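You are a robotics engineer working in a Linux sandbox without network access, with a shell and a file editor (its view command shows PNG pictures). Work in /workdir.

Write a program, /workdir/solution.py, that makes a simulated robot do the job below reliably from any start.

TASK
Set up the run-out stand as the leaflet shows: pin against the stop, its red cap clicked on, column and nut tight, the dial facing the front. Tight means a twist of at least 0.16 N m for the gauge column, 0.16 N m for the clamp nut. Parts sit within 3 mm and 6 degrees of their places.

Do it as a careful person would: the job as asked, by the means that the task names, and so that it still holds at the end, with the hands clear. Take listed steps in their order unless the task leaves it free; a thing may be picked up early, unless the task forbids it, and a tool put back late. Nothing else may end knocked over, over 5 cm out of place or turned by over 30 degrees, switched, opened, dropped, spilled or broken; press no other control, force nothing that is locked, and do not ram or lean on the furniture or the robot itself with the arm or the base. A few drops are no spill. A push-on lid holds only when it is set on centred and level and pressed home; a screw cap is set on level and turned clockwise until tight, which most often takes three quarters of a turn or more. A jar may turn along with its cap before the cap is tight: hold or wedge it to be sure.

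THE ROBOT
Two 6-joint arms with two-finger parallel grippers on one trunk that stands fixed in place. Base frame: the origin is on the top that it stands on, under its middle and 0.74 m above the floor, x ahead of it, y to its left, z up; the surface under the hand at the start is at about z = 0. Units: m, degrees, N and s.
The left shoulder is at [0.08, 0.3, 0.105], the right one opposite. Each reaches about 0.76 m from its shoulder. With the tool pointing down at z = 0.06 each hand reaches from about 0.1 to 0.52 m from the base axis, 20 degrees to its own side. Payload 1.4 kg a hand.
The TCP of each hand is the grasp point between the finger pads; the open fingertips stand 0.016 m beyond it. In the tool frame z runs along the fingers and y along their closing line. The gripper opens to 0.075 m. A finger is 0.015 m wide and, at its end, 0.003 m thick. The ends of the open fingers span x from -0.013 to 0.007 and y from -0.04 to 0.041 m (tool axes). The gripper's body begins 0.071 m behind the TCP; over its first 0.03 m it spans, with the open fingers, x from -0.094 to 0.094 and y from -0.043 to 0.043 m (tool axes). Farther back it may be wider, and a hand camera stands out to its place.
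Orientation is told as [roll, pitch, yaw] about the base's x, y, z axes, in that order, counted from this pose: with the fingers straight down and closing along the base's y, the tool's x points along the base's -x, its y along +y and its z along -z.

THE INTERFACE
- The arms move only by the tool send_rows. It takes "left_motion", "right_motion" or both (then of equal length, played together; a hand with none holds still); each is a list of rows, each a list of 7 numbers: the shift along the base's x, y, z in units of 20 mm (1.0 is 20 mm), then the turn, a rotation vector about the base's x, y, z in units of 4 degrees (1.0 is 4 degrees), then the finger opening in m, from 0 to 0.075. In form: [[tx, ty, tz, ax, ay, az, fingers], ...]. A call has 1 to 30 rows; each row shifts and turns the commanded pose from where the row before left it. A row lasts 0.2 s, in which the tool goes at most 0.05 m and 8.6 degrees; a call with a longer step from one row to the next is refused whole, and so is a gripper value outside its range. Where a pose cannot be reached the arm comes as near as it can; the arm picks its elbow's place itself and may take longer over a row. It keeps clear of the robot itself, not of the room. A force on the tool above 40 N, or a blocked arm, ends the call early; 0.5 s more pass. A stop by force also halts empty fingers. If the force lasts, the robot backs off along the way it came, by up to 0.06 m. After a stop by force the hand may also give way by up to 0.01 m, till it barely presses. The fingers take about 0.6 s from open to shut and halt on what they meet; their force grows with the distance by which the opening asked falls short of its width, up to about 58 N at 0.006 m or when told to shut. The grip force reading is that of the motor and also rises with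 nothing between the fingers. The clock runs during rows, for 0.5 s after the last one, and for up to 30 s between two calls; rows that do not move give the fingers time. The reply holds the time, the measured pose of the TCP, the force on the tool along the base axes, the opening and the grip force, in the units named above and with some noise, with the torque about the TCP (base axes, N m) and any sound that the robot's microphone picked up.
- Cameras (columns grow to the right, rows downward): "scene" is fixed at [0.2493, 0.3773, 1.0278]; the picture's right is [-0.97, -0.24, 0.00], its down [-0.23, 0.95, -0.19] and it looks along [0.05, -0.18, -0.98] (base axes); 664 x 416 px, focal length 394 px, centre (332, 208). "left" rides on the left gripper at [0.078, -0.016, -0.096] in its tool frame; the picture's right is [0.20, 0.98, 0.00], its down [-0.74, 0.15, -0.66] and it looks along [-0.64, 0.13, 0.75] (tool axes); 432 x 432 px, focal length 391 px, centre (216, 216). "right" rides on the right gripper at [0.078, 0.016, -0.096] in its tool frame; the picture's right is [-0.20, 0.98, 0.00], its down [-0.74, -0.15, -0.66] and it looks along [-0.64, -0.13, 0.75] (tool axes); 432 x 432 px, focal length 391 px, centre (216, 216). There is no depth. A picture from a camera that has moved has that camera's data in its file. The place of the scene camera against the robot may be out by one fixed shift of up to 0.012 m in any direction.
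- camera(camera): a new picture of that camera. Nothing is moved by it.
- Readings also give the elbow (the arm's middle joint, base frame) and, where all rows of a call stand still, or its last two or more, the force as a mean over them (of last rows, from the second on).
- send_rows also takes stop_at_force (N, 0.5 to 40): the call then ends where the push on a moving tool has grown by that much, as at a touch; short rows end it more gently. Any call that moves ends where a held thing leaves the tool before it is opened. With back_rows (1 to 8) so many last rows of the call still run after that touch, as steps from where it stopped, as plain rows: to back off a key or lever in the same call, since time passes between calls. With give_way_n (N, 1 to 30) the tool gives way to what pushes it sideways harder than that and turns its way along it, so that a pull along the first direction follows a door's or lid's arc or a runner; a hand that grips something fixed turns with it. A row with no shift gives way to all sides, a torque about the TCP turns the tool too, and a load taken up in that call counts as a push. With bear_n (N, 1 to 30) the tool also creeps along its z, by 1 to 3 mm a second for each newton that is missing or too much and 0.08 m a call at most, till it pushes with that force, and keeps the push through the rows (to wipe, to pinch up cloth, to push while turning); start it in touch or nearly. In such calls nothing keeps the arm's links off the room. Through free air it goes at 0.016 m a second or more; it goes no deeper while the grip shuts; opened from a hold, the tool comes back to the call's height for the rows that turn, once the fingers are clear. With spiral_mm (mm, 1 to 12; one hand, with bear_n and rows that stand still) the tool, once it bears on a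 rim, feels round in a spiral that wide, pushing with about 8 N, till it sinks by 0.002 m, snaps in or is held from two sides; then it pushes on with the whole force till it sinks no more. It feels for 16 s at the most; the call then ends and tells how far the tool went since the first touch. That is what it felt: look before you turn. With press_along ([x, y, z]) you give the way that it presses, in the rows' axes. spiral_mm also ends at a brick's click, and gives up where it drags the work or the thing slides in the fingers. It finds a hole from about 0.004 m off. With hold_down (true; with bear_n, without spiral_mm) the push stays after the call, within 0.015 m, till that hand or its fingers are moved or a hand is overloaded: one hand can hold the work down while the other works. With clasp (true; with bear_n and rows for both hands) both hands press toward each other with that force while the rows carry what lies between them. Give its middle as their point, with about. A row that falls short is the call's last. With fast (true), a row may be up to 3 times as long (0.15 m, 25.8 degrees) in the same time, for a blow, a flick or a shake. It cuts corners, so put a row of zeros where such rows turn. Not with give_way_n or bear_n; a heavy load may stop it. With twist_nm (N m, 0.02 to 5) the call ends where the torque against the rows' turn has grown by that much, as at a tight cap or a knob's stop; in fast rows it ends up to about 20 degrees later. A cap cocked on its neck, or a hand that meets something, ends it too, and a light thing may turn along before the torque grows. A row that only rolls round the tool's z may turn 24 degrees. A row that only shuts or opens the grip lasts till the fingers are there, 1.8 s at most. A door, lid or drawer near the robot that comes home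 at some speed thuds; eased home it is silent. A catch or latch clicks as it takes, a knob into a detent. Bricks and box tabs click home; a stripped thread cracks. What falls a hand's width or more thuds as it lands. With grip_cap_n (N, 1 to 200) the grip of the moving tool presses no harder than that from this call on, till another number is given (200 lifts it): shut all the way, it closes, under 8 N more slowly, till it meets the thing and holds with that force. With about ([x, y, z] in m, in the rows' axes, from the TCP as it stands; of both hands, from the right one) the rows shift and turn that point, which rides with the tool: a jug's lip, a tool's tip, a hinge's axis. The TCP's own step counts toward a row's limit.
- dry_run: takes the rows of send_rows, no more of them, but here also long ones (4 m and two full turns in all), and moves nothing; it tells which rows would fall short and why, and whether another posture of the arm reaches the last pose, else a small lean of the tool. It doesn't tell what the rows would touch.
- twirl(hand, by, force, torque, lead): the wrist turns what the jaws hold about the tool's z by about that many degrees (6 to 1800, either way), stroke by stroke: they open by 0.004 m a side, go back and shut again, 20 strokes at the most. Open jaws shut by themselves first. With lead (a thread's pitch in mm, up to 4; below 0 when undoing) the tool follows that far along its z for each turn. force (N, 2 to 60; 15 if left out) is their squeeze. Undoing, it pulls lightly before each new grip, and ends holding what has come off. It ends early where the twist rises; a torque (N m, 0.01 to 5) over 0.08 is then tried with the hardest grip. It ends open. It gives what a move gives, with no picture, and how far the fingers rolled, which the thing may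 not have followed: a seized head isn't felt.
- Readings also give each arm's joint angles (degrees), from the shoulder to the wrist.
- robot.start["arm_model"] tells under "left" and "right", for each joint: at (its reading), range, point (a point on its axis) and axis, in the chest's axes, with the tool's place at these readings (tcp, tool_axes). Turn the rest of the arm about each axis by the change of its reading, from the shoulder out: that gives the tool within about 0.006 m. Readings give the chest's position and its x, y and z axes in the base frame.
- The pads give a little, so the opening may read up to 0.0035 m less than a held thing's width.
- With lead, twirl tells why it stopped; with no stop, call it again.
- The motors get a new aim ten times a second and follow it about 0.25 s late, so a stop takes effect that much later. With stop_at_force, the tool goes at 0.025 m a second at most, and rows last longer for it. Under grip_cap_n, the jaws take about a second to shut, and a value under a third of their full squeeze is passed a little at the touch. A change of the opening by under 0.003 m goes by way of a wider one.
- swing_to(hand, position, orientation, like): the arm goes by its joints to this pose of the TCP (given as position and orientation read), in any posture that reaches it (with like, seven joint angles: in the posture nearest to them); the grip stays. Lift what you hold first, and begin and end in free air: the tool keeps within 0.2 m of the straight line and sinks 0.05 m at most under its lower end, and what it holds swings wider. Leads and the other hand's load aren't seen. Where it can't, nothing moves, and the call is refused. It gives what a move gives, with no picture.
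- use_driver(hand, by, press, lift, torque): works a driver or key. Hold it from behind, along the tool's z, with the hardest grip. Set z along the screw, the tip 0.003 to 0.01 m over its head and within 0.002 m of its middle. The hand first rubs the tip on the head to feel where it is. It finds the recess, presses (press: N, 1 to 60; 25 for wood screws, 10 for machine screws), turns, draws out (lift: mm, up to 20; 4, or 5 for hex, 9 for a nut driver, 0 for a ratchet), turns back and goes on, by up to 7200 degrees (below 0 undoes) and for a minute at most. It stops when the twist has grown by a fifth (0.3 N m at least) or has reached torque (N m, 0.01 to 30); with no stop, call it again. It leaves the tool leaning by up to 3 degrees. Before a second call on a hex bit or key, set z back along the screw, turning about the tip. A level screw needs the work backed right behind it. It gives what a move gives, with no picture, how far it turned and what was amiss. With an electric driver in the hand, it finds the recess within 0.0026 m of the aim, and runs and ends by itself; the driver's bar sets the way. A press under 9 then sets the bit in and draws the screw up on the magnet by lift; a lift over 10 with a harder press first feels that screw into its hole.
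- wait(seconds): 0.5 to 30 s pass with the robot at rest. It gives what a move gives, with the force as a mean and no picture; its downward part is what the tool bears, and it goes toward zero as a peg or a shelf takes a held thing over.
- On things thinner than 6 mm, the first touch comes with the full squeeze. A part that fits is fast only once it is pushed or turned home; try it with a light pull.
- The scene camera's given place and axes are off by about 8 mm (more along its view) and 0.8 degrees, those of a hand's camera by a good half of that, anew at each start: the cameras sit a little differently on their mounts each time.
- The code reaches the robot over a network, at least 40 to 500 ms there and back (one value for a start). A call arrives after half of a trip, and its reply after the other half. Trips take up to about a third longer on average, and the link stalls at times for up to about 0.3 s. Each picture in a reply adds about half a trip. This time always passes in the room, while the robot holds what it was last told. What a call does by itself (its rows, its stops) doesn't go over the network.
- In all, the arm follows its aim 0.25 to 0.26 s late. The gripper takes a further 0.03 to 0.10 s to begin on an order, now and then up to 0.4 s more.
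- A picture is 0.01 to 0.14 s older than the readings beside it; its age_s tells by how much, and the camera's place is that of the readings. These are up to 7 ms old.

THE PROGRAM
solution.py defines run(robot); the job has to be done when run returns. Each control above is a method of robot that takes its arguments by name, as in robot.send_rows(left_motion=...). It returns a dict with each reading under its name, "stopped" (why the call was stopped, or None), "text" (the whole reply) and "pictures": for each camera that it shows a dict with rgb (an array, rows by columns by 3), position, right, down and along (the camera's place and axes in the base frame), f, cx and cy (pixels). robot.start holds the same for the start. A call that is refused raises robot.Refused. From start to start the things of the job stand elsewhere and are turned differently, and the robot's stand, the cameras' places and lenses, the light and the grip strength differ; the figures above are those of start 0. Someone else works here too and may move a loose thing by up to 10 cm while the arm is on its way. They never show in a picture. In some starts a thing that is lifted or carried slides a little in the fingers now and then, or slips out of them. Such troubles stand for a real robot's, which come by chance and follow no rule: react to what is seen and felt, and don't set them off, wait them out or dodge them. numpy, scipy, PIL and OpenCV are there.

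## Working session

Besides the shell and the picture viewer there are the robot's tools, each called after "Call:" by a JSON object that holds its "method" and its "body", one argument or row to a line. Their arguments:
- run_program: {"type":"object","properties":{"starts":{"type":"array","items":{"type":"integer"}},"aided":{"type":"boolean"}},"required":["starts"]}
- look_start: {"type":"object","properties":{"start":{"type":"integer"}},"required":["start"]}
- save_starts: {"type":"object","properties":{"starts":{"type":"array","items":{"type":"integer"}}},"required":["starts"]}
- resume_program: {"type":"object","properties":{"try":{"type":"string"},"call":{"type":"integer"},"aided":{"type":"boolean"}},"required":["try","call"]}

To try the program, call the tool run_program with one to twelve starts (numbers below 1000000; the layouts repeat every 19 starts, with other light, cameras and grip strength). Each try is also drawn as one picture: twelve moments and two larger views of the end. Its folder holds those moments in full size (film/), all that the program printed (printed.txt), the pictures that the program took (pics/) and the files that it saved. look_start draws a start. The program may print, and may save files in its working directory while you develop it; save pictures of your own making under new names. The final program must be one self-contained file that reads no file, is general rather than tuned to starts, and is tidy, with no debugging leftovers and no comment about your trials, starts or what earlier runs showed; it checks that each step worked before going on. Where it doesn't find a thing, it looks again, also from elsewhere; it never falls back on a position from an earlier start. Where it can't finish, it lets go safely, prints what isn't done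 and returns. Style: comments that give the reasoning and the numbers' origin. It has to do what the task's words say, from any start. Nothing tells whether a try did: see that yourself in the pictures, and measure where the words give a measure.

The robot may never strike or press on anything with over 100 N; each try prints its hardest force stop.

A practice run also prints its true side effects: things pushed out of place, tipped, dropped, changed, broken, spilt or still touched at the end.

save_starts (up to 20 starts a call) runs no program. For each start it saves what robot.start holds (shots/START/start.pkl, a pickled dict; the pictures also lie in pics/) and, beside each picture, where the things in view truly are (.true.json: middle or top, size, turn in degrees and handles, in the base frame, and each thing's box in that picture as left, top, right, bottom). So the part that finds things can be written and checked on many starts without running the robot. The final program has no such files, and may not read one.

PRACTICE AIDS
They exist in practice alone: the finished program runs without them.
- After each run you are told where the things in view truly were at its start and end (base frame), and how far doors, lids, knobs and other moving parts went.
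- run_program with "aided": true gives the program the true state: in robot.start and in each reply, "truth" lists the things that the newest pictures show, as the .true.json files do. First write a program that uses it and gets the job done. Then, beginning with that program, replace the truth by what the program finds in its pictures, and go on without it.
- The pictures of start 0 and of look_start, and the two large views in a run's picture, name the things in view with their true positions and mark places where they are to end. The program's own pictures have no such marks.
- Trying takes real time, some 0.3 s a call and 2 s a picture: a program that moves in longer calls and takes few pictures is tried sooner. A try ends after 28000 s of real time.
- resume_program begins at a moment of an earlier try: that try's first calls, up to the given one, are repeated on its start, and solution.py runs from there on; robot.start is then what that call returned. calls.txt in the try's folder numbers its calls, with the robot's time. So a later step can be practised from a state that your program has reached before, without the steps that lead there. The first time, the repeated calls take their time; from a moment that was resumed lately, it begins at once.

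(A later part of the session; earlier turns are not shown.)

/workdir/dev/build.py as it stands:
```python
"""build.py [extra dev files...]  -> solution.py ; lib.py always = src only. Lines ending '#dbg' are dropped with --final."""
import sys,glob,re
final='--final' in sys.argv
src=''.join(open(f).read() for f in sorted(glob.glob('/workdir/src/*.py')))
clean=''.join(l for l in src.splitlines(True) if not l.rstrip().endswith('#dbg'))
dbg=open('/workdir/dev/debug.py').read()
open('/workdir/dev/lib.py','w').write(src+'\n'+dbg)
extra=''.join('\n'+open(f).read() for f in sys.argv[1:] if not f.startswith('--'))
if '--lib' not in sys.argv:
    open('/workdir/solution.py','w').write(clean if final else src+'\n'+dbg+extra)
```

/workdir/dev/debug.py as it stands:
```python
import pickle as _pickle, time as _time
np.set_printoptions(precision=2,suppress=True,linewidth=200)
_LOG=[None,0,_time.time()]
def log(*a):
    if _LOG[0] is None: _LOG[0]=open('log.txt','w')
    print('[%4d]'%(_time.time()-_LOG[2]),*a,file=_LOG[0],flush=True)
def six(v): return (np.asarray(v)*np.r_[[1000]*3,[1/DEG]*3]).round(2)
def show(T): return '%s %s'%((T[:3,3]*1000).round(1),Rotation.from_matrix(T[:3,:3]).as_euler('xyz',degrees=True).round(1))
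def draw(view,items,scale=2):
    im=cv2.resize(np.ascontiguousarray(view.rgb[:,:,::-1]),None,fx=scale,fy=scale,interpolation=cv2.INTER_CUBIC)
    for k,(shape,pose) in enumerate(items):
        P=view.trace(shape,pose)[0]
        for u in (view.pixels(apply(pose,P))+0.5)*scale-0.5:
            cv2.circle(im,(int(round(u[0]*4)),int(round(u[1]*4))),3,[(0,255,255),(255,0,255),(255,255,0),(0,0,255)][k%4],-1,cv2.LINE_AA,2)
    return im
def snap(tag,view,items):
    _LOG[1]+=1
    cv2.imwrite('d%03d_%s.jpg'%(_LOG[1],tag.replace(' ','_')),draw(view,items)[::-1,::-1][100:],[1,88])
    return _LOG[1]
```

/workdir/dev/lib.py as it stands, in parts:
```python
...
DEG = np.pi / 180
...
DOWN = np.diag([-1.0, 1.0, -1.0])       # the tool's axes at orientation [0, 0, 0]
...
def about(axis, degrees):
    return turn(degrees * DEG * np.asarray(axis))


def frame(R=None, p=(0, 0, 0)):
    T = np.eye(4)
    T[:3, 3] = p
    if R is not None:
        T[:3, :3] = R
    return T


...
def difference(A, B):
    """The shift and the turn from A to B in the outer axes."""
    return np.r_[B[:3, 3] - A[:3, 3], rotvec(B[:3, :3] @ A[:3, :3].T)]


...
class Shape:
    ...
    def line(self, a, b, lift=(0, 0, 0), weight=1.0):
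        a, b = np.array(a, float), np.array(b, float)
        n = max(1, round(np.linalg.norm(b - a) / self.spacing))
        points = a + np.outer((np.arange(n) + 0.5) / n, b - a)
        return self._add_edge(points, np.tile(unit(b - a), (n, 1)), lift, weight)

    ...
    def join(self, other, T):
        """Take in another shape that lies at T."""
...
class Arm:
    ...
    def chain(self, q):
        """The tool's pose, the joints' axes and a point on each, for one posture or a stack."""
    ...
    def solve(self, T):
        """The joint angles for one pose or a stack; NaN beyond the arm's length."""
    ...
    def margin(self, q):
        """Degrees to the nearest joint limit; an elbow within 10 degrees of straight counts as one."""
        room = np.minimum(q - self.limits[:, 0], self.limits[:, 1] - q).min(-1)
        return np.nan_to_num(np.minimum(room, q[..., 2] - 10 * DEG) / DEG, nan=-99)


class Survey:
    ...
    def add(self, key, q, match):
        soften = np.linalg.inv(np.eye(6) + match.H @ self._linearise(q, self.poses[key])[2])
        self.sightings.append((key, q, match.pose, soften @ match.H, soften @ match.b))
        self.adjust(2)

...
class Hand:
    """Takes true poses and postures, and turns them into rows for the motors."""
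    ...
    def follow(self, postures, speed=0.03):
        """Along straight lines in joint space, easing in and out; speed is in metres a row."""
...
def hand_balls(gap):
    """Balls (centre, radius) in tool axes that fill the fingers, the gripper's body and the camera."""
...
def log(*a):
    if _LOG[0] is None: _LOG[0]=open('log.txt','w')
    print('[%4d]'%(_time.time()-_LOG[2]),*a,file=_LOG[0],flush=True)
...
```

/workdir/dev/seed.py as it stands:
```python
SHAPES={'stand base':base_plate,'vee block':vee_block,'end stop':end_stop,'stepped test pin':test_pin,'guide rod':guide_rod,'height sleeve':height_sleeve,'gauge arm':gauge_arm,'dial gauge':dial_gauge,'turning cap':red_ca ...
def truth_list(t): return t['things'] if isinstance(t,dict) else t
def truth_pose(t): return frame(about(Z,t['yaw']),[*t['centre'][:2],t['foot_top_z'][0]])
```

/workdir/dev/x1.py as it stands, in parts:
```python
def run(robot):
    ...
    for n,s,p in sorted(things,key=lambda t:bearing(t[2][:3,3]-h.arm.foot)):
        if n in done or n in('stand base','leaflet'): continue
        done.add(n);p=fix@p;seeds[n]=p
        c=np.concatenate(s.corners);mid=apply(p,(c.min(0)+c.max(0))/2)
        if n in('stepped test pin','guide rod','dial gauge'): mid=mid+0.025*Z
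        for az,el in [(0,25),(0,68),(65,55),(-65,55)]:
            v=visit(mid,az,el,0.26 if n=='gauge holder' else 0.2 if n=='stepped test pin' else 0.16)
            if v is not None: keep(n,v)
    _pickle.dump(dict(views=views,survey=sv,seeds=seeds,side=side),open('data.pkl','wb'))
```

```bash
cd /workdir; cat runs/010_start4/log.txt | cut -c1-170 | head -70; sed -i 's/survey=sv,/survey={k:v for k,v in vars(sv).items() if k!="arm"},/' dev/x1.py; python3 dev/build.py dev/seed.py dev/x1.py
```

```text
[   3] plan 0.01 go 3.01 [-0.42 -0.91  1.34 -0.22  0.33 -0.48]
[   5] seat True [ 1.98  1.06 -3.42 -0.11  0.02 -0.89]
[   7] seat True [ 1.95  0.91 -3.46 -0.16  0.02 -0.99]
[   9] seat True [ 1.61  0.62 -3.19 -0.27  0.16 -1.03]
[  12] plan 0.01 go 1.95 [-2.45  3.43 -0.5   0.68  0.13 -0.63]
[  13] base 0.89 [-0.31  7.04  4.37  2.78  0.92 -0.29] [-0.    0.24  0.17  1.94 -0.76 -0.96  0.4   1.51  1.5 ]
[  16] plan 0.01 go 2.53 [-0.12 -0.15  0.5  -0.51 -0.12 -0.77]
[  16] base 0.79 [-0.03  0.43  1.04  0.32  0.4   0.06] [ 0.    0.48  0.11  2.01 -0.58 -0.11  0.49  1.5   1.5 ]
[  21] plan 0.01 go 4.56 [-2.1  -0.18 -0.68 -0.15  0.29  0.92]
[  22] base 0.85 [-0.67  0.76  1.11  0.1   0.26 -0.01] [ 0.    0.53  0.17  1.97 -0.44 -0.18  0.47  1.5   1.5 ]
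[  24] plan 0.01 go 2.39 [ 0.31 -1.42 -1.13 -0.88  0.28 -0.19]
[  25] base 0.8 [ 1.05  0.06  0.72  0.62 -0.02 -0.15] [ 0.    0.63  0.13  2.1  -0.36  0.53  0.57  1.46  1.6 ]
[  28] plan 0.01 go 3.31 [-0.88  2.04  0.44  1.1   0.05 -0.36]
[  30] base 0.85 [-0.71 -1.29  1.56 -0.17 -0.02  0.13] [ 0.    0.34  0.36  2.14 -0.31  0.49  0.29  1.49  1.09]
[  33] plan 0.01 go 3.13 [-0.4   0.83  0.28  0.45 -0.68 -0.65]
[  33] base 0.82 [-1.54 -1.97 -0.02 -0.33 -0.21  0.28] [ 0.    0.43  0.29  2.19 -0.41  0.2   0.24  1.39  0.92]
[  37] plan 0.01 go 3.8 [ 1.44  0.45  0.26  0.26 -0.31  0.8 ]
[  38] base 0.9 [-0.11 -0.21 -0.29 -0.21 -0.17  0.19] [ 0.    0.34  0.36  2.11 -0.39  0.28  0.2   1.38  0.9 ]
[  45] plan 0.01 go 6.3 [ 0.66 -1.74 -1.05 -0.23 -0.04 -0.92]
[  45] base 0.79 [-0.79 -2.02 -0.66 -0.13 -0.04  0.16] [ 0.    0.34  0.4   2.12 -0.37  0.14  0.24  1.38  0.95]
[  54] plan 0.01 go 8.5 [ 0.74  1.3   0.38  0.23 -0.29  0.57]
[  55] base 0.82 [ 2.17  1.32  0.12  0.12 -0.26 -0.01] [ 0.    0.31  0.47  2.1  -0.4  -0.04  0.26  1.3   0.95]
[  59] plan 0.01 go 4.2 [-1.87  0.09  1.82  0.08  0.5  -0.81]
[  60] base 0.89 [-0.35 -0.66 -0.61 -0.01 -0.2   0.21] [ 0.    0.25  0.51  2.09 -0.39 -0.08  0.26  1.26  0.97]
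[  62] plan 0.01 go 1.97 [-2.18 -0.74 -0.63  0.58  0.83 -0.9 ]
[  63] base 0.82 [ 1.04 -0.9  -0.25 -0.09 -0.14 -0.23] [ 0.    0.22  0.51  2.12 -0.42 -0.09  0.21  1.14  0.75]
[  65] plan 0.01 go 2.15 [ 0.39 -3.26  1.79 -0.19  0.15 -1.3 ]
[  66] base 0.77 [-0.37 -1.12  0.42  0.05  0.12  0.24] [ 0.    0.02  0.72  2.07 -0.39 -0.02  0.28  1.08  0.71]
[  66] fix [-4.6  1.   0. ] [ 0.   0.  -0.9]
[  69] plan 0.01 go 3.87 [ 1.18  0.78  1.41  0.21 -0.42  0.67]
[  72] plan 0.01 go 2.28 [ 0.14  2.36  1.09  0.78 -0.08  0.78]
[  78] plan 0.01 go 4.44 [-1.36  0.77  1.54  0.42  0.18 -0.86]
[  83] plan 0.01 go 4.57 [-0.83  2.86 -0.06  0.9   0.24  0.57]
[  87] plan 0.01 go 2.64 [-0.2  -0.68  0.51 -0.71  0.21 -0.97]
[  90] plan 0.01 go 2.21 [ 0.31  4.22  0.39  0.72 -0.52 -0.46]
[  93] plan 0.01 go 2.37 [-0.53 -1.01 -0.16 -0.41 -0.04 -0.89]
[  97] plan 0.01 go 4.19 [ 0.73  1.98  0.98  0.49 -0.5   0.6 ]
[ 101] plan 0.01 go 2.9 [-1.4   1.29 -1.27 -0.19  0.54  0.47]
[ 107] plan 0.01 go 5.44 [ 1.11  2.62  0.49  0.81 -0.32 -0.02]
[ 111] plan 0.01 go 2.64 [-0.43 -2.09 -0.69 -0.2   0.19 -0.76]
[ 116] plan 0.01 go 4.99 [ 0.69  2.84  0.9   0.42 -0.18  0.69]
[ 120] plan 0.01 go 2.91 [-1.38  1.44  1.56 -0.    0.46 -0.71]
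[ 123] plan 0.01 go 2.73 [ 0.13  2.81 -0.01  0.81 -0.25 -0.22]
[ 128] plan 0.01 go 3.45 [-1.87  2.01  0.83  0.29  0.36 -0.54]
[ 134] plan 0.01 go 5.21 [-0.32  1.97  1.67  0.51 -0.12  0.44]
[ 139] plan 0.01 go 4.33 [-0.97  1.46 -0.31 -0.34  0.83  0.06]
[ 145] plan 0.01 go 5.47 [-1.3   2.93 -0.39  0.68 -0.25  0.03]
[ 149] plan 0.01 go 2.65 [ 0.88 -0.76 -0.1  -0.33  0.27 -0.95]
[ 154] plan 0.01 go 4.92 [-0.05  1.81 -2.52  1.05  0.24  0.63]
[ 158] plan 0.01 go 3.06 [-0.57 -2.28 -4.39 -0.51  1.07 -0.23]
[ 162] plan 0.01 go 3.69 [-1.69  0.97 -1.27  0.81  0.92 -0.38]
[ 167] plan 0.01 go 3.77 [ 1.16 -0.06  0.4   0.1  -0.26 -1.02]
[ 172] plan 0.01 go 4.79 [ 1.34  1.97  0.4   0.45 -0.17  0.77]
[ 178] plan 0.01 go 4.83 [-1.95 -1.1  -1.06 -0.27  0.56 -0.74]
[ 181] plan 0.01 go 2.08 [-1.47 -1.57 -2.21 -0.84  0.91  0.55]
[ 184] plan 0.02 go 2.24 [ 1.44 -0.16  1.15 -0.28 -0.5  -0.85]
[ 192] plan 0.01 go 6.54 [-2.57  1.3   0.75  0.06  0.59  0.42]
[ 201] plan 0.02 go 9.06 [-3.    0.31  0.26  0.59  0.23 -0.82]
[ 206] plan 0.01 go 3.87 [-3.21 -2.01 -1.03 -0.59  0.74  0.17]
[ 211] plan 0.02 go 3.68 [-3.67 -1.6  -1.59  0.07  0.88 -0.85]
[ 217] plan 0.02 go 5.1 [ 0.33  0.42  0.27  0.21 -0.16  0.71]
[ 221] plan 0.01 go 3.5 [-0.42 -0.64  1.26 -0.48  0.02 -0.68]
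[ 224] plan 0.01 go 2.29 [-1.72  0.05 -1.86  0.01  0.93  0.39]
[ 230] plan 0.01 go 4.17 [-1.2  -2.05 -1.71  0.09  0.63 -1.01]
[ 236] plan 0.01 go 5.6 [-0.93 -0.71 -0.66  0.32  0.32  0.46]
[ 243] plan 0.01 go 6.21 [-1.94 -0.86  0.44  0.85  0.07 -0.38]
[ 247] plan 0.01 go 3.46 [-2.5  -2.13 -3.74 -0.65  0.84  0.31]
[ 251] plan 0.02 go 3.31 [-1.5  -2.08 -0.79  0.24  0.32 -0.82]
[ 258] plan 0.01 go 6.81 [-2.28 -0.23 -4.41  0.01  0.94  0.61]
[ 264] plan 0.01 go 4.44 [-1.16 -2.4  -1.54 -0.36  0.28 -0.79]
```

Call:
{"method": "run_program", "body": {
  "starts": [4,14,9],
  "aided": true
}}

```text
start 4: the program ran to its end; ended at 289 s after 127 calls; force stops 0; side effects: none; picture: runs/011_start4/film.png
truly, at the start (base frame, m): stand base middle [0.321, 0.165, 0.016], turned -128.0 degrees; vee block middle [0.281, 0.332, 0.02], turned -121.0 degrees; vee block middle [0.391, 0.454, 0.02], turned -89.0 degrees; end stop middle [0.327, 0.469, 0.031], turned -139.0 degrees; stepped test pin middle [0.489, 0.29, 0.083], turned -128.0 degrees; guide rod middle [0.522, 0.333, 0.065], turned -128.0 degrees; height sleeve middle [0.249, -0.042, 0.025], turned -105.0 degrees; gauge arm middle [0.1, 0.095, 0.008], turned 161.0 degrees; dial gauge middle [0.564, 0.389, 0.061], turned -116.0 degrees; turning cap middle [0.137, -0.024, 0.009], turned -145.0 degrees; gauge column middle [0.347, -0.008, 0.045], turned -114.0 degrees; clamp nut middle [0.22, 0.041, 0.01], turned -124.0 degrees; marker pen middle [0.262, -0.346, 0.009], turned -165.0 degrees; leaflet middle [0.583, 0.031, 0.133], turned -133.0 degrees; gauge holder middle [0.526, 0.34, 0.023], turned -128.0 degrees
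truly, at the end (base frame, m): stand base middle [0.321, 0.165, 0.016], turned -128.0 degrees; vee block middle [0.281, 0.332, 0.02], turned -121.0 degrees; vee block middle [0.391, 0.454, 0.02], turned -89.0 degrees; end stop middle [0.327, 0.469, 0.031], turned -139.0 degrees; stepped test pin middle [0.489, 0.29, 0.083], turned -128.0 degrees; guide rod middle [0.522, 0.333, 0.065], turned -128.0 degrees; height sleeve middle [0.249, -0.042, 0.025], turned -105.0 degrees; gauge arm middle [0.1, 0.095, 0.008], turned 161.0 degrees; dial gauge middle [0.564, 0.389, 0.061], turned -116.0 degrees; turning cap middle [0.137, -0.024, 0.009], turned -145.0 degrees; gauge column middle [0.347, -0.008, 0.045], turned -114.0 degrees; clamp nut middle [0.22, 0.041, 0.01], turned -124.0 degrees; marker pen middle [0.262, -0.346, 0.009], turned -165.0 degrees; gauge holder middle [0.526, 0.34, 0.023], turned -128.0 degrees; leaflet middle [0.583, 0.031, 0.133], turned -133.0 degrees

start 14: the program ran to its end; ended at 257 s after 125 calls; force stops 1, the hardest at 48 N; side effects: ro gauge is still touched; picture: runs/011_start14/film.png
truly, at the start (base frame, m): stand base middle [0.358, -0.204, 0.016], turned -34.0 degrees; vee block middle [0.26, -0.072, 0.02], turned -40.0 degrees; vee block middle [0.168, -0.08, 0.02], turned 75.0 degrees; end stop middle [0.03, -0.104, 0.031], turned -36.0 degrees; stepped test pin middle [0.228, 0.005, 0.083], turned -51.0 degrees; guide rod middle [0.194, 0.047, 0.065], turned -51.0 degrees; height sleeve middle [0.579, -0.399, 0.025], turned -70.0 degrees; gauge arm middle [0.352, -0.438, 0.008], turned -138.0 degrees; dial gauge middle [0.15, 0.102, 0.061], turned -39.0 degrees; turning cap middle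 [0.411, -0.392, 0.009], turned -64.0 degrees; gauge column middle [0.537, -0.259, 0.045], turned -60.0 degrees; clamp nut middle [0.467, -0.351, 0.01], turned -52.0 degrees; gauge holder middle [0.189, 0.053, 0.023], turned -51.0 degrees; leaflet middle [0.632, -0.048, 0.133], turned -59.0 degrees
truly, at the end (base frame, m): stand base middle [0.358, -0.204, 0.016], turned -34.0 degrees; vee block middle [0.26, -0.072, 0.02], turned -40.0 degrees; vee block middle [0.168, -0.08, 0.02], turned 75.0 degrees; stepped test pin middle [0.228, 0.005, 0.083], turned -51.0 degrees; guide rod middle [0.194, 0.047, 0.065], turned -51.0 degrees; height sleeve middle [0.579, -0.399, 0.025], turned -70.0 degrees; gauge arm middle [0.38, -0.502, 0.008], turned -137.0 degrees; dial gauge middle [0.152, 0.102, 0.061], turned -34.0 degrees; turning cap middle [0.411, -0.392, 0.009], turned -64.0 degrees; gauge column middle [0.537, -0.259, 0.045], turned -60.0 degrees; clamp nut middle [0.467, -0.351, 0.01], turned -52.0 degrees; gauge holder middle [0.189, 0.053, 0.023], turned -51.0 degrees; leaflet middle [0.632, -0.048, 0.133], turned -59.0 degrees

start 9: the program ran to its end; ended at 298 s after 122 calls; force stops 0; side effects: none; picture: runs/011_start9/film.png
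truly, at the start (base frame, m): stand base middle [0.3, 0.216, 0.016], turned -126.0 degrees; vee block middle [0.23, 0.381, 0.02], turned -141.0 degrees; vee block middle [0.388, 0.418, 0.02], turned -69.0 degrees; end stop middle [0.426, 0.537, 0.031], turned -125.0 degrees; stepped test pin middle [0.492, 0.25, 0.083], turned -132.0 degrees; guide rod middle [0.528, 0.29, 0.065], turned -132.0 degrees; height sleeve middle [0.193, -0.042, 0.025], turned -126.0 degrees; gauge arm middle [0.084, 0.164, 0.008], turned 143.0 degrees; dial gauge middle [0.575, 0.342, 0.061], turned -120.0 degrees; turning cap middle [0.166, 0.017, 0.009], turned -125.0 degrees; gauge column middle [0.243, 0.037, 0.045], turned -155.0 degrees; clamp nut middle [0.149, 0.091, 0.01], turned -144.0 degrees; marker pen middle [0.262, -0.346, 0.009], turned -165.0 degrees; leaflet middle [0.497, 0.012, 0.133], turned -127.0 degrees
truly, at the end (base frame, m): stand base middle [0.3, 0.216, 0.016], turned -126.0 degrees; vee block middle [0.388, 0.418, 0.02], turned -69.0 degrees; end stop middle [0.426, 0.537, 0.031], turned -125.0 degrees; stepped test pin middle [0.492, 0.25, 0.083], turned -132.0 degrees; guide rod middle [0.528, 0.29, 0.065], turned -132.0 degrees; height sleeve middle [0.193, -0.042, 0.025], turned -126.0 degrees; gauge arm middle [0.084, 0.164, 0.008], turned 143.0 degrees; dial gauge middle [0.575, 0.342, 0.061], turned -120.0 degrees; turning cap middle [0.208, 0.059, 0.009], turned -142.0 degrees; gauge column middle [0.243, 0.037, 0.045], turned -155.0 degrees; clamp nut middle [0.149, 0.091, 0.01], turned -144.0 degrees; marker pen middle [0.262, -0.346, 0.009], turned -165.0 degrees; gauge holder middle [0.533, 0.296, 0.023], turned -132.0 degrees; leaflet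 middle [0.497, 0.012, 0.133], turned -127.0 degrees
```

```bash
cd /workdir; ls runs; tail -qn1 runs/01[123]*/log.txt
```

```text
002_start8
003_start8
004_start8
005_start11
006_start4
007_start4
008_start1
008_start15
008_start9
009_start1
010_start4
011_start14
011_start4
011_start9
[ 251] setback there is no free way for the arm
[ 275] plan 0.01 go 5.37 [-1.23 -3.11  0.45 -0.27  0.87  0.73]
[ 273] plan 0.01 go 5.31 [ 3.48 -2.87 15.68  0.73 -0.32  0.26]
```

```bash
cd /workdir; tail -22 runs/011_start14/log.txt | cut -c1-220; tail -12 runs/011_start9/log.txt | cut -c1-200
```

```text
[ 188] plan 0.01 go 3.35 [-0.6   1.37 -0.66  0.56  0.4  -0.49]
[ 193] plan 0.01 go 4.48 [-2.91  0.99  0.38  0.43  0.5   0.74]
[ 198] plan 0.01 go 3.6 [-0.28 -2.23 -0.49 -0.69 -0.14 -0.43]
[ 201] plan 0.01 go 1.49 [-3.17 -0.1  -2.91 -1.03  0.84  0.95]
[ 204] plan 0.01 go 1.98 [ 1.01 -0.53 -0.16 -0.02 -0.65 -0.72]
[ 212] plan 0.01 go 6.88 [-2.86 -0.67 -2.27 -0.48  0.46  0.84]
[ 214] plan 0.01 go 1.98 [ 0.48  1.42 -1.67 -0.53 -0.69 -0.63]
[ 217] plan 0.02 go 2.03 [-0.65 -1.95 -2.04 -1.    0.49 -0.82]
[ 220] plan 0.01 go 2.49 [ 0.91 -0.24 -0.57 -0.41 -0.47 -0.7 ]
[ 224] plan 0.01 go 3.05 [-2.92 -0.45 -0.69 -0.21  0.17  1.11]
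[ 227] plan 0.01 go 2.42 [-1.36 -0.92 40.46  1.94  2.02 -3.65]
[ 229] plan 0.01 go 0.69 [  2.47  16.21  65.12 -19.4   29.9  -51.94]
[ 231] plan 0.01 go 1.03 [ -8.84 -10.22  59.05  -0.79   7.19 -79.42]
[ 232] plan 0.01 go 0.94 [ 2.38 -9.74 63.41  4.66  0.17 30.04]
[ 233] setback there is no free way for the arm
[ 238] setback the arm was stopped on its way: stopped in row 10 (right hand): the force on the tool passed its limit at 48 N (the readings are from after the stop); the commanded pose is now the measured one
[ 241] plan 4.64 go 2.86 [ 91.75 227.69  43.24  41.03  27.88 -93.21]
[ 244] plan 0.01 go 2.91 [ 73.23 261.03  38.74  -1.04 -14.71 -80.43]
[ 249] plan 0.01 go 4.0 [  45.91  216.4    32.46    4.99  -16.64 -110.63]
[ 250] setback there is no free way for the arm
[ 251] setback there is no free way for the arm
[ 251] setback there is no free way for the arm
[ 211] plan 0.01 go 6.17 [ 1.57 -4.82 14.14  0.98  0.7  -0.77]
[ 214] plan 0.01 go 2.68 [ 0.73 -7.1  13.08 -0.33  0.86  0.2 ]
[ 218] plan 0.01 go 2.75 [ 4.53 -5.99 17.72  0.57 -0.46 -1.39]
[ 223] plan 0.01 go 4.63 [ 1.56 -3.29 11.11  0.16  0.66  0.24]
[ 229] plan 0.01 go 4.62 [ 3.2  -2.65 12.79  1.33  0.17 -1.11]
[ 232] plan 0.01 go 2.64 [ 2.79 -7.54 15.05 -0.42  0.48  0.39]
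[ 237] plan 0.01 go 3.58 [ 1.53 -7.11 14.52 -0.09  1.38 -1.23]
[ 245] plan 0.01 go 7.81 [ 0.91 -4.19 15.27 -0.13  0.15  0.18]
[ 254] plan 0.01 go 8.39 [ 1.63 -4.61 14.45  0.55  1.12 -0.59]
[ 262] plan 0.01 go 7.15 [ 2.16 -7.52 15.63 -0.06  0.05 -0.02]
[ 267] plan 0.01 go 3.82 [ 1.07 -8.21 16.28 -0.34  1.3  -0.97]
[ 273] plan 0.01 go 5.31 [ 3.48 -2.87 15.68  0.73 -0.32  0.26]
```

View /workdir/runs/011_start14/film.png

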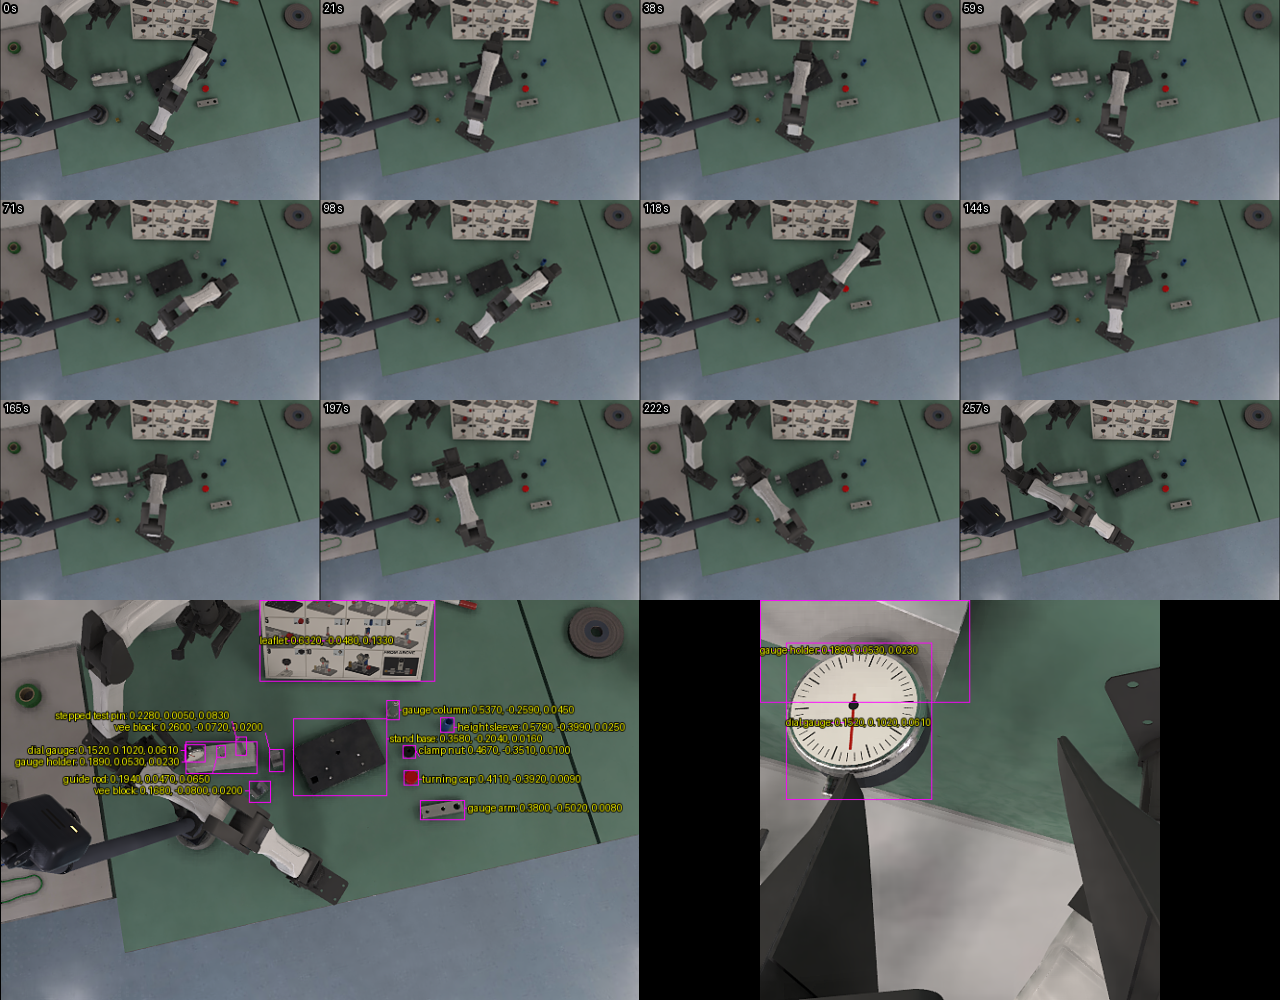

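```bash
cd /workdir; sed -n 100,127p runs/011_start14/calls.txt | cut -c1-330; grep -n -i "short\|reach" runs/011_start9/calls.txt | cut -c1-300 | head; grep -n "go" runs/011_start9/log.txt | awk 'NR>28 && NR<42' | cut -c1-120
```

```text
100 222.4 s camera
101 225.7 s send_rows
102 225.8 s camera
103 229.0 s send_rows
104 229.1 s camera
105 233.2 s send_rows
106 233.3 s camera
107 239.1 s send_rows
108 239.2 s camera
109 242.5 s send_rows
110 242.6 s camera
111 243.6 s send_rows
112 243.7 s camera
113 244.6 s send_rows
114 244.7 s camera
115 245.8 s send_rows
116 245.9 s camera
117 247.0 s send_rows
118 250.2 s send_rows
119 251.5 s send_rows
120 251.6 s camera
121 253.2 s send_rows
122 253.3 s camera
123 254.5 s send_rows
124 256.3 s send_rows
125 256.6 s camera
45:[ 138] plan 0.01 go 3.83 [ 5.28 -1.89 16.36  0.31 -0.24  0.61]
46:[ 146] plan 0.01 go 6.22 [ 4.78 -4.85 16.92  1.21 -0.45 -0.79]
47:[ 152] plan 0.01 go 4.85 [ 3.24 -3.31 16.35  0.09  0.17  0.01]
48:[ 155] plan 0.01 go 2.94 [ 4.74 -6.8  15.78  0.4   0.04 -1.21]
49:[ 161] plan 0.01 go 4.43 [ 6.98 -4.07 15.6  -0.07 -0.7   0.31]
50:[ 165] plan 0.01 go 3.03 [ 2.68 -6.73 15.25 -0.21  0.97 -1.27]
51:[ 169] plan 0.01 go 3.14 [ 3.79 -3.   15.11  1.39  0.13 -0.75]
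52:[ 173] plan 0.01 go 3.26 [ 5.38 -7.26 16.32  0.43  0.05 -0.93]
53:[ 179] plan 0.01 go 4.56 [ 5.98 -3.64 16.61  0.14 -0.79  0.5 ]
54:[ 187] plan 0.01 go 7.07 [ 2.53 -4.79 14.27  1.05  0.62 -0.95]
55:[ 192] plan 0.01 go 3.72 [ 3.33 -4.61 12.33  0.17  0.64  0.93]
56:[ 196] plan 0.01 go 3.47 [ 0.07 -6.92 11.73  0.24  1.71 -0.89]
57:[ 204] plan 0.01 go 6.48 [-0.02 -3.77 14.53  0.13  0.12  0.3 ]
```

```bash
cd /workdir; cat > dev/x2.py <<'E'
def rows_for(aim,aims):
    rows=[]
    for a in aims:
        s=difference(aim,a);rows.append([*(s[:3]/0.02).tolist(),*(s[3:]/(4*DEG)).tolist(),0.075]);aim=a
    return rows
def run(robot):
    h=Hand(robot,'right');rng=np.random.default_rng(0);out=[]
    h.follow([h.q,np.radians([0,0,80,70,0,0])])
    seen=set()
    for k in range(420):
        while True:
            az=rng.uniform(-30,150) if k%3 else rng.uniform(-140,150);r=rng.uniform(0.03,0.2) if k%3==0 else rng.uniform(0.1,0.6);z=rng.uniform(0.0,0.2)
            R=about(Z,az)@Rotation.from_euler('ZYX',[rng.uniform(-100,100),rng.uniform(-50,30),rng.uniform(-20,20)],degrees=True).as_matrix()@DOWN
            T=frame(R,h.arm.foot+about(Z,az)@[r,0,z]);q=h.arm.solve(T)
            if h.arm.margin(q)>2 and (k%3==0 or np.linalg.norm(T[:2,3])<0.22 or np.linalg.norm(T[:2,3]-[0.06,0.3])<0.25): break
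        up=np.array([q[0],*np.radians([0,80,70,0,0])])
        qs=np.r_[np.linspace(h.q,up,4)[1:],np.linspace(up,q,7)[1:]]
        try: r=robot.dry_run(right_motion=rows_for(h.aim,h.arm.chain(qs)[0]))
        except robot.Refused as e: log('refused',e);continue
        out.append((qs,{a:b for a,b in r.items() if a not in('pictures','truth')}))
        key=''.join(c for c in r['text'] if not c.isdigit() and c not in'-.')[:150]
        if key not in seen and len(seen)<12: seen.add(key);log(out[-1][1])
    _pickle.dump((out,robot.start['left_joint angles']),open('data.pkl','wb'))
    for qs,r in out:
        if 'itself' in r['text'] or 'own' in r['text']:
            h.follow([h.q,qs[2]]);h.follow([h.q,qs[-1]]);log({a:b for a,b in h.reply.items() if a not in('pictures','truth')});break
E
python3 dev/build.py dev/x2.py
```

```text
(no output)
```

Call:
{"method": "run_program", "body": {
  "starts": [4],
  "aided": true
}}

```text
start 4: the program ran to its end; ended at 32 s after 421 calls; force stops 0; side effects: none; picture: runs/012_start4/film.png
truly, at the start (base frame, m): stand base middle [0.321, 0.165, 0.016], turned -128.0 degrees; vee block middle [0.281, 0.332, 0.02], turned -121.0 degrees; vee block middle [0.391, 0.454, 0.02], turned -89.0 degrees; end stop middle [0.327, 0.469, 0.031], turned -139.0 degrees; stepped test pin middle [0.489, 0.29, 0.083], turned -128.0 degrees; guide rod middle [0.522, 0.333, 0.065], turned -128.0 degrees; height sleeve middle [0.249, -0.042, 0.025], turned -105.0 degrees; gauge arm middle [0.1, 0.095, 0.008], turned 161.0 degrees; dial gauge middle [0.564, 0.389, 0.061], turned -116.0 degrees; turning cap middle [0.137, -0.024, 0.009], turned -145.0 degrees; gauge column middle [0.347, -0.008, 0.045],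 turned -114.0 degrees; clamp nut middle [0.22, 0.041, 0.01], turned -124.0 degrees; marker pen middle [0.262, -0.346, 0.009], turned -165.0 degrees; leaflet middle [0.583, 0.031, 0.133], turned -133.0 degrees; gauge holder middle [0.526, 0.34, 0.023], turned -128.0 degrees
truly, at the end (base frame, m): stand base middle [0.321, 0.165, 0.016], turned -128.0 degrees; vee block middle [0.281, 0.332, 0.02], turned -121.0 degrees; vee block middle [0.391, 0.454, 0.02], turned -89.0 degrees; end stop middle [0.327, 0.469, 0.031], turned -139.0 degrees; stepped test pin middle [0.489, 0.29, 0.083], turned -128.0 degrees; guide rod middle [0.522, 0.333, 0.065], turned -128.0 degrees; height sleeve middle [0.249, -0.042, 0.025], turned -105.0 degrees; gauge arm middle [0.1, 0.095, 0.008], turned 161.0 degrees; dial gauge middle [0.564, 0.389, 0.061], turned -116.0 degrees; turning cap middle [0.137, -0.024, 0.009], turned -145.0 degrees; gauge column middle [0.347, -0.008, 0.045], turned -114.0 degrees; clamp nut middle [0.22, 0.041, 0.01], turned -124.0 degrees; marker pen middle [0.262, -0.346, 0.009], turned -165.0 degrees; leaflet middle [0.583, 0.031, 0.133], turned -133.0 degrees; gauge holder middle [0.526, 0.34, 0.023], turned -128.0 degrees
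```

```bash
cd /workdir; cat runs/012*/log.txt | cut -c1-900
```

```text
[   2] {'stopped': None, 'text': "right hand would fall short: row 8, 9 (row 8: the arm would meet the robot's body; short by 0.02 m and 3.0 degrees; no clear posture reaches the last pose from here)", 'right hand would fall short': "row 8, 9 (row 8: the arm would meet the robot's body; short by 0.02 m and 3.0 degrees; no clear posture reaches the last pose from here)"}
[   2] {'stopped': None, 'text': 'every row is in reach', 'every row is in reach': ''}
[   3] {'stopped': None, 'text': "right hand would fall short: row 3, 4, 5, 6, 7, 8, 9 (row 3: the arm would meet the robot's body; short by 0.035 m and 6.0 degrees; no clear posture reaches the last pose from here)", 'right hand would fall short': "row 3, 4, 5, 6, 7, 8, 9 (row 3: the arm would meet the robot's body; short by 0.035 m and 6.0 degrees; no clear posture reaches the last pose from here)"}
[   3] {'stopped': None, 'text': "right hand would fall short: row 7, 8, 9 (row 7: the arm would meet the robot's body; short by 0.01 m and 2.0 degrees; no clear posture reaches the last pose from here)", 'right hand would fall short': "row 7, 8, 9 (row 7: the arm would meet the robot's body; short by 0.01 m and 2.0 degrees; no clear posture reaches the last pose from here)"}
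[   4] {'stopped': None, 'text': "right hand would fall short: row 3, 4, 5, 6, 7, 8, 9 (row 3: the arm would meet the robot's body; short by 0.241 m and 41.0 degrees; another posture of the arm reaches the last pose)", 'right hand would fall short': "row 3, 4, 5, 6, 7, 8, 9 (row 3: the arm would meet the robot's body; short by 0.241 m and 41.0 degrees; another posture of the arm reaches the last pose)"}
[   7] {'stopped': None, 'text': "right hand would fall short: row 9 (row 9: the arm would meet the robot's body; short by 0.02 m and 5.0 degrees; no clear posture reaches the last pose from here)", 'right hand would fall short': "row 9 (row 9: the arm would meet the robot's body; short by 0.02 m and 5.0 degrees; no clear posture reaches the last pose from here)"}
[  13] {'stopped': None, 'text': "right hand would fall short: row 2, 3, 4, 5, 6, 7, 8, 9 (row 2: the arm would meet the robot's body; short by 0.09 m and 16.0 degrees; another posture of the arm reaches the last pose)", 'right hand would fall short': "row 2, 3, 4, 5, 6, 7, 8, 9 (row 2: the arm would meet the robot's body; short by 0.09 m and 16.0 degrees; another posture of the arm reaches the last pose)"}
[  19] {'stopped': None, 'text': "right hand would fall short: row 4, 5, 6, 7, 8, 9 (row 4: the arm would meet the robot's body; short by 0.039 m and 5.0 degrees; another posture of the arm reaches the last pose)", 'right hand would fall short': "row 4, 5, 6, 7, 8, 9 (row 4: the arm would meet the robot's body; short by 0.039 m and 5.0 degrees; another posture of the arm reaches the last pose)"}
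[  20] {'stopped': None, 'text': "right hand would fall short: row 6, 7, 8, 9 (row 6: the arm would meet the robot's body; short by 0.014 m and 2.0 degrees; no clear posture reaches the last pose from here; it does with the tool turned by [-5.0, 14.0, 3.0] degrees about the base axes)", 'right hand would fall short': "row 6, 7, 8, 9 (row 6: the arm would meet the robot's body; short by 0.014 m and 2.0 degrees; no clear posture reaches the last pose from here; it does with the tool turned by [-5.0, 14.0, 3.0] degrees about the base axes)"}
[  45] {'stopped': None, 'text': "right hand would fall short: row 2, 3, 4, 5, 6, 7, 8, 9 (row 2: the arm would meet the robot's body; short by 0.02 m and 4.0 degrees; no clear posture reaches the last pose from here; it does with the tool turned by [9.0, -12.0, 1.0] degrees about the base axes)", 'right hand would fall short': "row 2, 3, 4, 5, 6, 7, 8, 9 (row 2: the arm would meet the robot's body; short by 0.02 m and 4.0 degrees; no clear posture reaches the last pose from here; it does with the tool turned by [9.0, -12.0, 1.0] degrees about the base axes)"}
[  45] {'stopped': None, 'text': "right hand would fall short: row 5, 6, 7, 8, 9 (row 5: the arm would meet the robot's body; short by 0.005 m and 3.0 degrees; another posture of the arm reaches the last pose)", 'right hand would fall short': "row 5, 6, 7, 8, 9 (row 5: the arm would meet the robot's body; short by 0.005 m and 3.0 degrees; another posture of the arm reaches the last pose)"}
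[  46] {'stopped': None, 'text': "right hand would fall short: row 6, 7, 8, 9 (row 6: the arm would meet the robot's body; short by 0.014 m and 5.0 degrees; another posture of the arm reaches the last pose)", 'right hand would fall short': "row 6, 7, 8, 9 (row 6: the arm would meet the robot's body; short by 0.014 m and 5.0 degrees; another posture of the arm reaches the last pose)"}
```

```bash
cd /workdir/dev; cat > t8.py <<'E'
from lib import *
import pickle,re
class R: pass
r=R();r.start=pickle.load(open('/workdir/shots/4/start.pkl','rb'));h=Hand(r,'right');hl=Hand(r,'left')
out,_=pickle.load(open('/workdir/runs/012_start4/data.pkl','rb'))
Q=[];L=[]
for qs,rep in out:
    m=re.search(r'\(row (\d+): (.*?); short by ([\d.]+)',rep['text'])
    n=int(m[1])-1 if m else 9
    for q in qs[:n]: Q.append(q);L.append(0)
    if m and 'body' in m[2]: Q.append(qs[n]);L.append(float(m[3]))
    elif m: print(rep['text'])
Q=np.array(Q);L=np.array(L);print(len(Q),(L>0).sum())
B=hand_balls(0.075)
tool,_,J=h.arm.chain(Q)
links=[(1 - s) * J[:, i] + s * J[:, i + 1] for i, s in ((2, 0.3), (2, 0.5), (2, 0.75), (3, 0), (3, 1))]
C=np.concatenate([B[:, :3] @ tool[:, :3, :3].transpose(0, 2, 1) + tool[:, None, :3, 3],np.stack(links, 1)], 1);Rr=np.r_[B[:,3],[0.045]*5]
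dp=np.linalg.norm(C[...,:2],axis=2)-Rr
do=np.linalg.norm(C[...,:2]-h.arm.foot[:2],axis=2)-Rr+np.maximum(0,C[...,2]-0.13)*2
dl=np.linalg.norm(C[...,:2]-hl.arm.foot[:2],axis=2)-Rr
import PIL.Image
im=np.full((900,1400,3),255,np.uint8)
for i in range(len(Q)):
    col=(0,0,255) if L[i] else (0,160,0)
    a,b,c=dp[i].min(),do[i].min(),dl[i].min()
    if L[i] and (L[i]>0.03): continue
    if a<0.16 and (not L[i] or(b>0.12 and c>0.15)):
        k=dp[i].argmin();p=C[i,k];u=p[:2]*(a/np.linalg.norm(p[:2]))
        cv2.circle(im,(int(230+a*1500-200),int(430-p[2]*1000)),2,col,-1)
        cv2.circle(im,(int(230+u[0]*1400),int(660-u[1]*1400)),2,col,-1)
    if b<0.16 and (not L[i] or(a>0.12 and c>0.15)):
        k=do[i].argmin();p=C[i,k]-h.arm.foot;u=p[:2]*(1-Rr[k]/np.linalg.norm(p[:2]))
        cv2.circle(im,(int(500+np.linalg.norm(u)*1500),int(430-p[2]*1000)),2,col,-1)
        cv2.circle(im,(int(700+u[0]*1400),int(660-u[1]*1400)),2,col,-1)
    if c<0.2 and (not L[i] or(a>0.12 and b>0.12)):
        k=dl[i].argmin();p=C[i,k]-hl.arm.foot;u=p[:2]*(1-Rr[k]/np.linalg.norm(p[:2]))
        cv2.circle(im,(int(950+np.linalg.norm(u)*1500),int(430-p[2]*1000)),2,col,-1)
        cv2.circle(im,(int(1150+u[0]*1400),int(660-u[1]*1400)),2,col,-1)
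for x0 in (30,500,950):
    for k in range(4): cv2.line(im,(x0+75*k,30),(x0+75*k,430),(200,200,200))
    for k in range(5): cv2.line(im,(x0,430-100*k),(x0+300,430-100*k),(200,200,200))
for x0 in (230,700,1150):
    for k in (1,2,3): cv2.circle(im,(x0,660),70*k,(200,200,200))
cv2.imwrite('/workdir/tmp/a.png',im)
pickle.dump((Q,L),open('/workdir/tmp/keepout.pkl','wb'))
E
python3 t8.py | cut -c1-200 | head
```

```text
right hand would fall short: row 9 (row 9: the arm would meet the other arm; short by 0.011 m and 1.0 degrees; no clear posture reaches the last pose from here; it does with the tool turned by [11.0, 
2508 288
```

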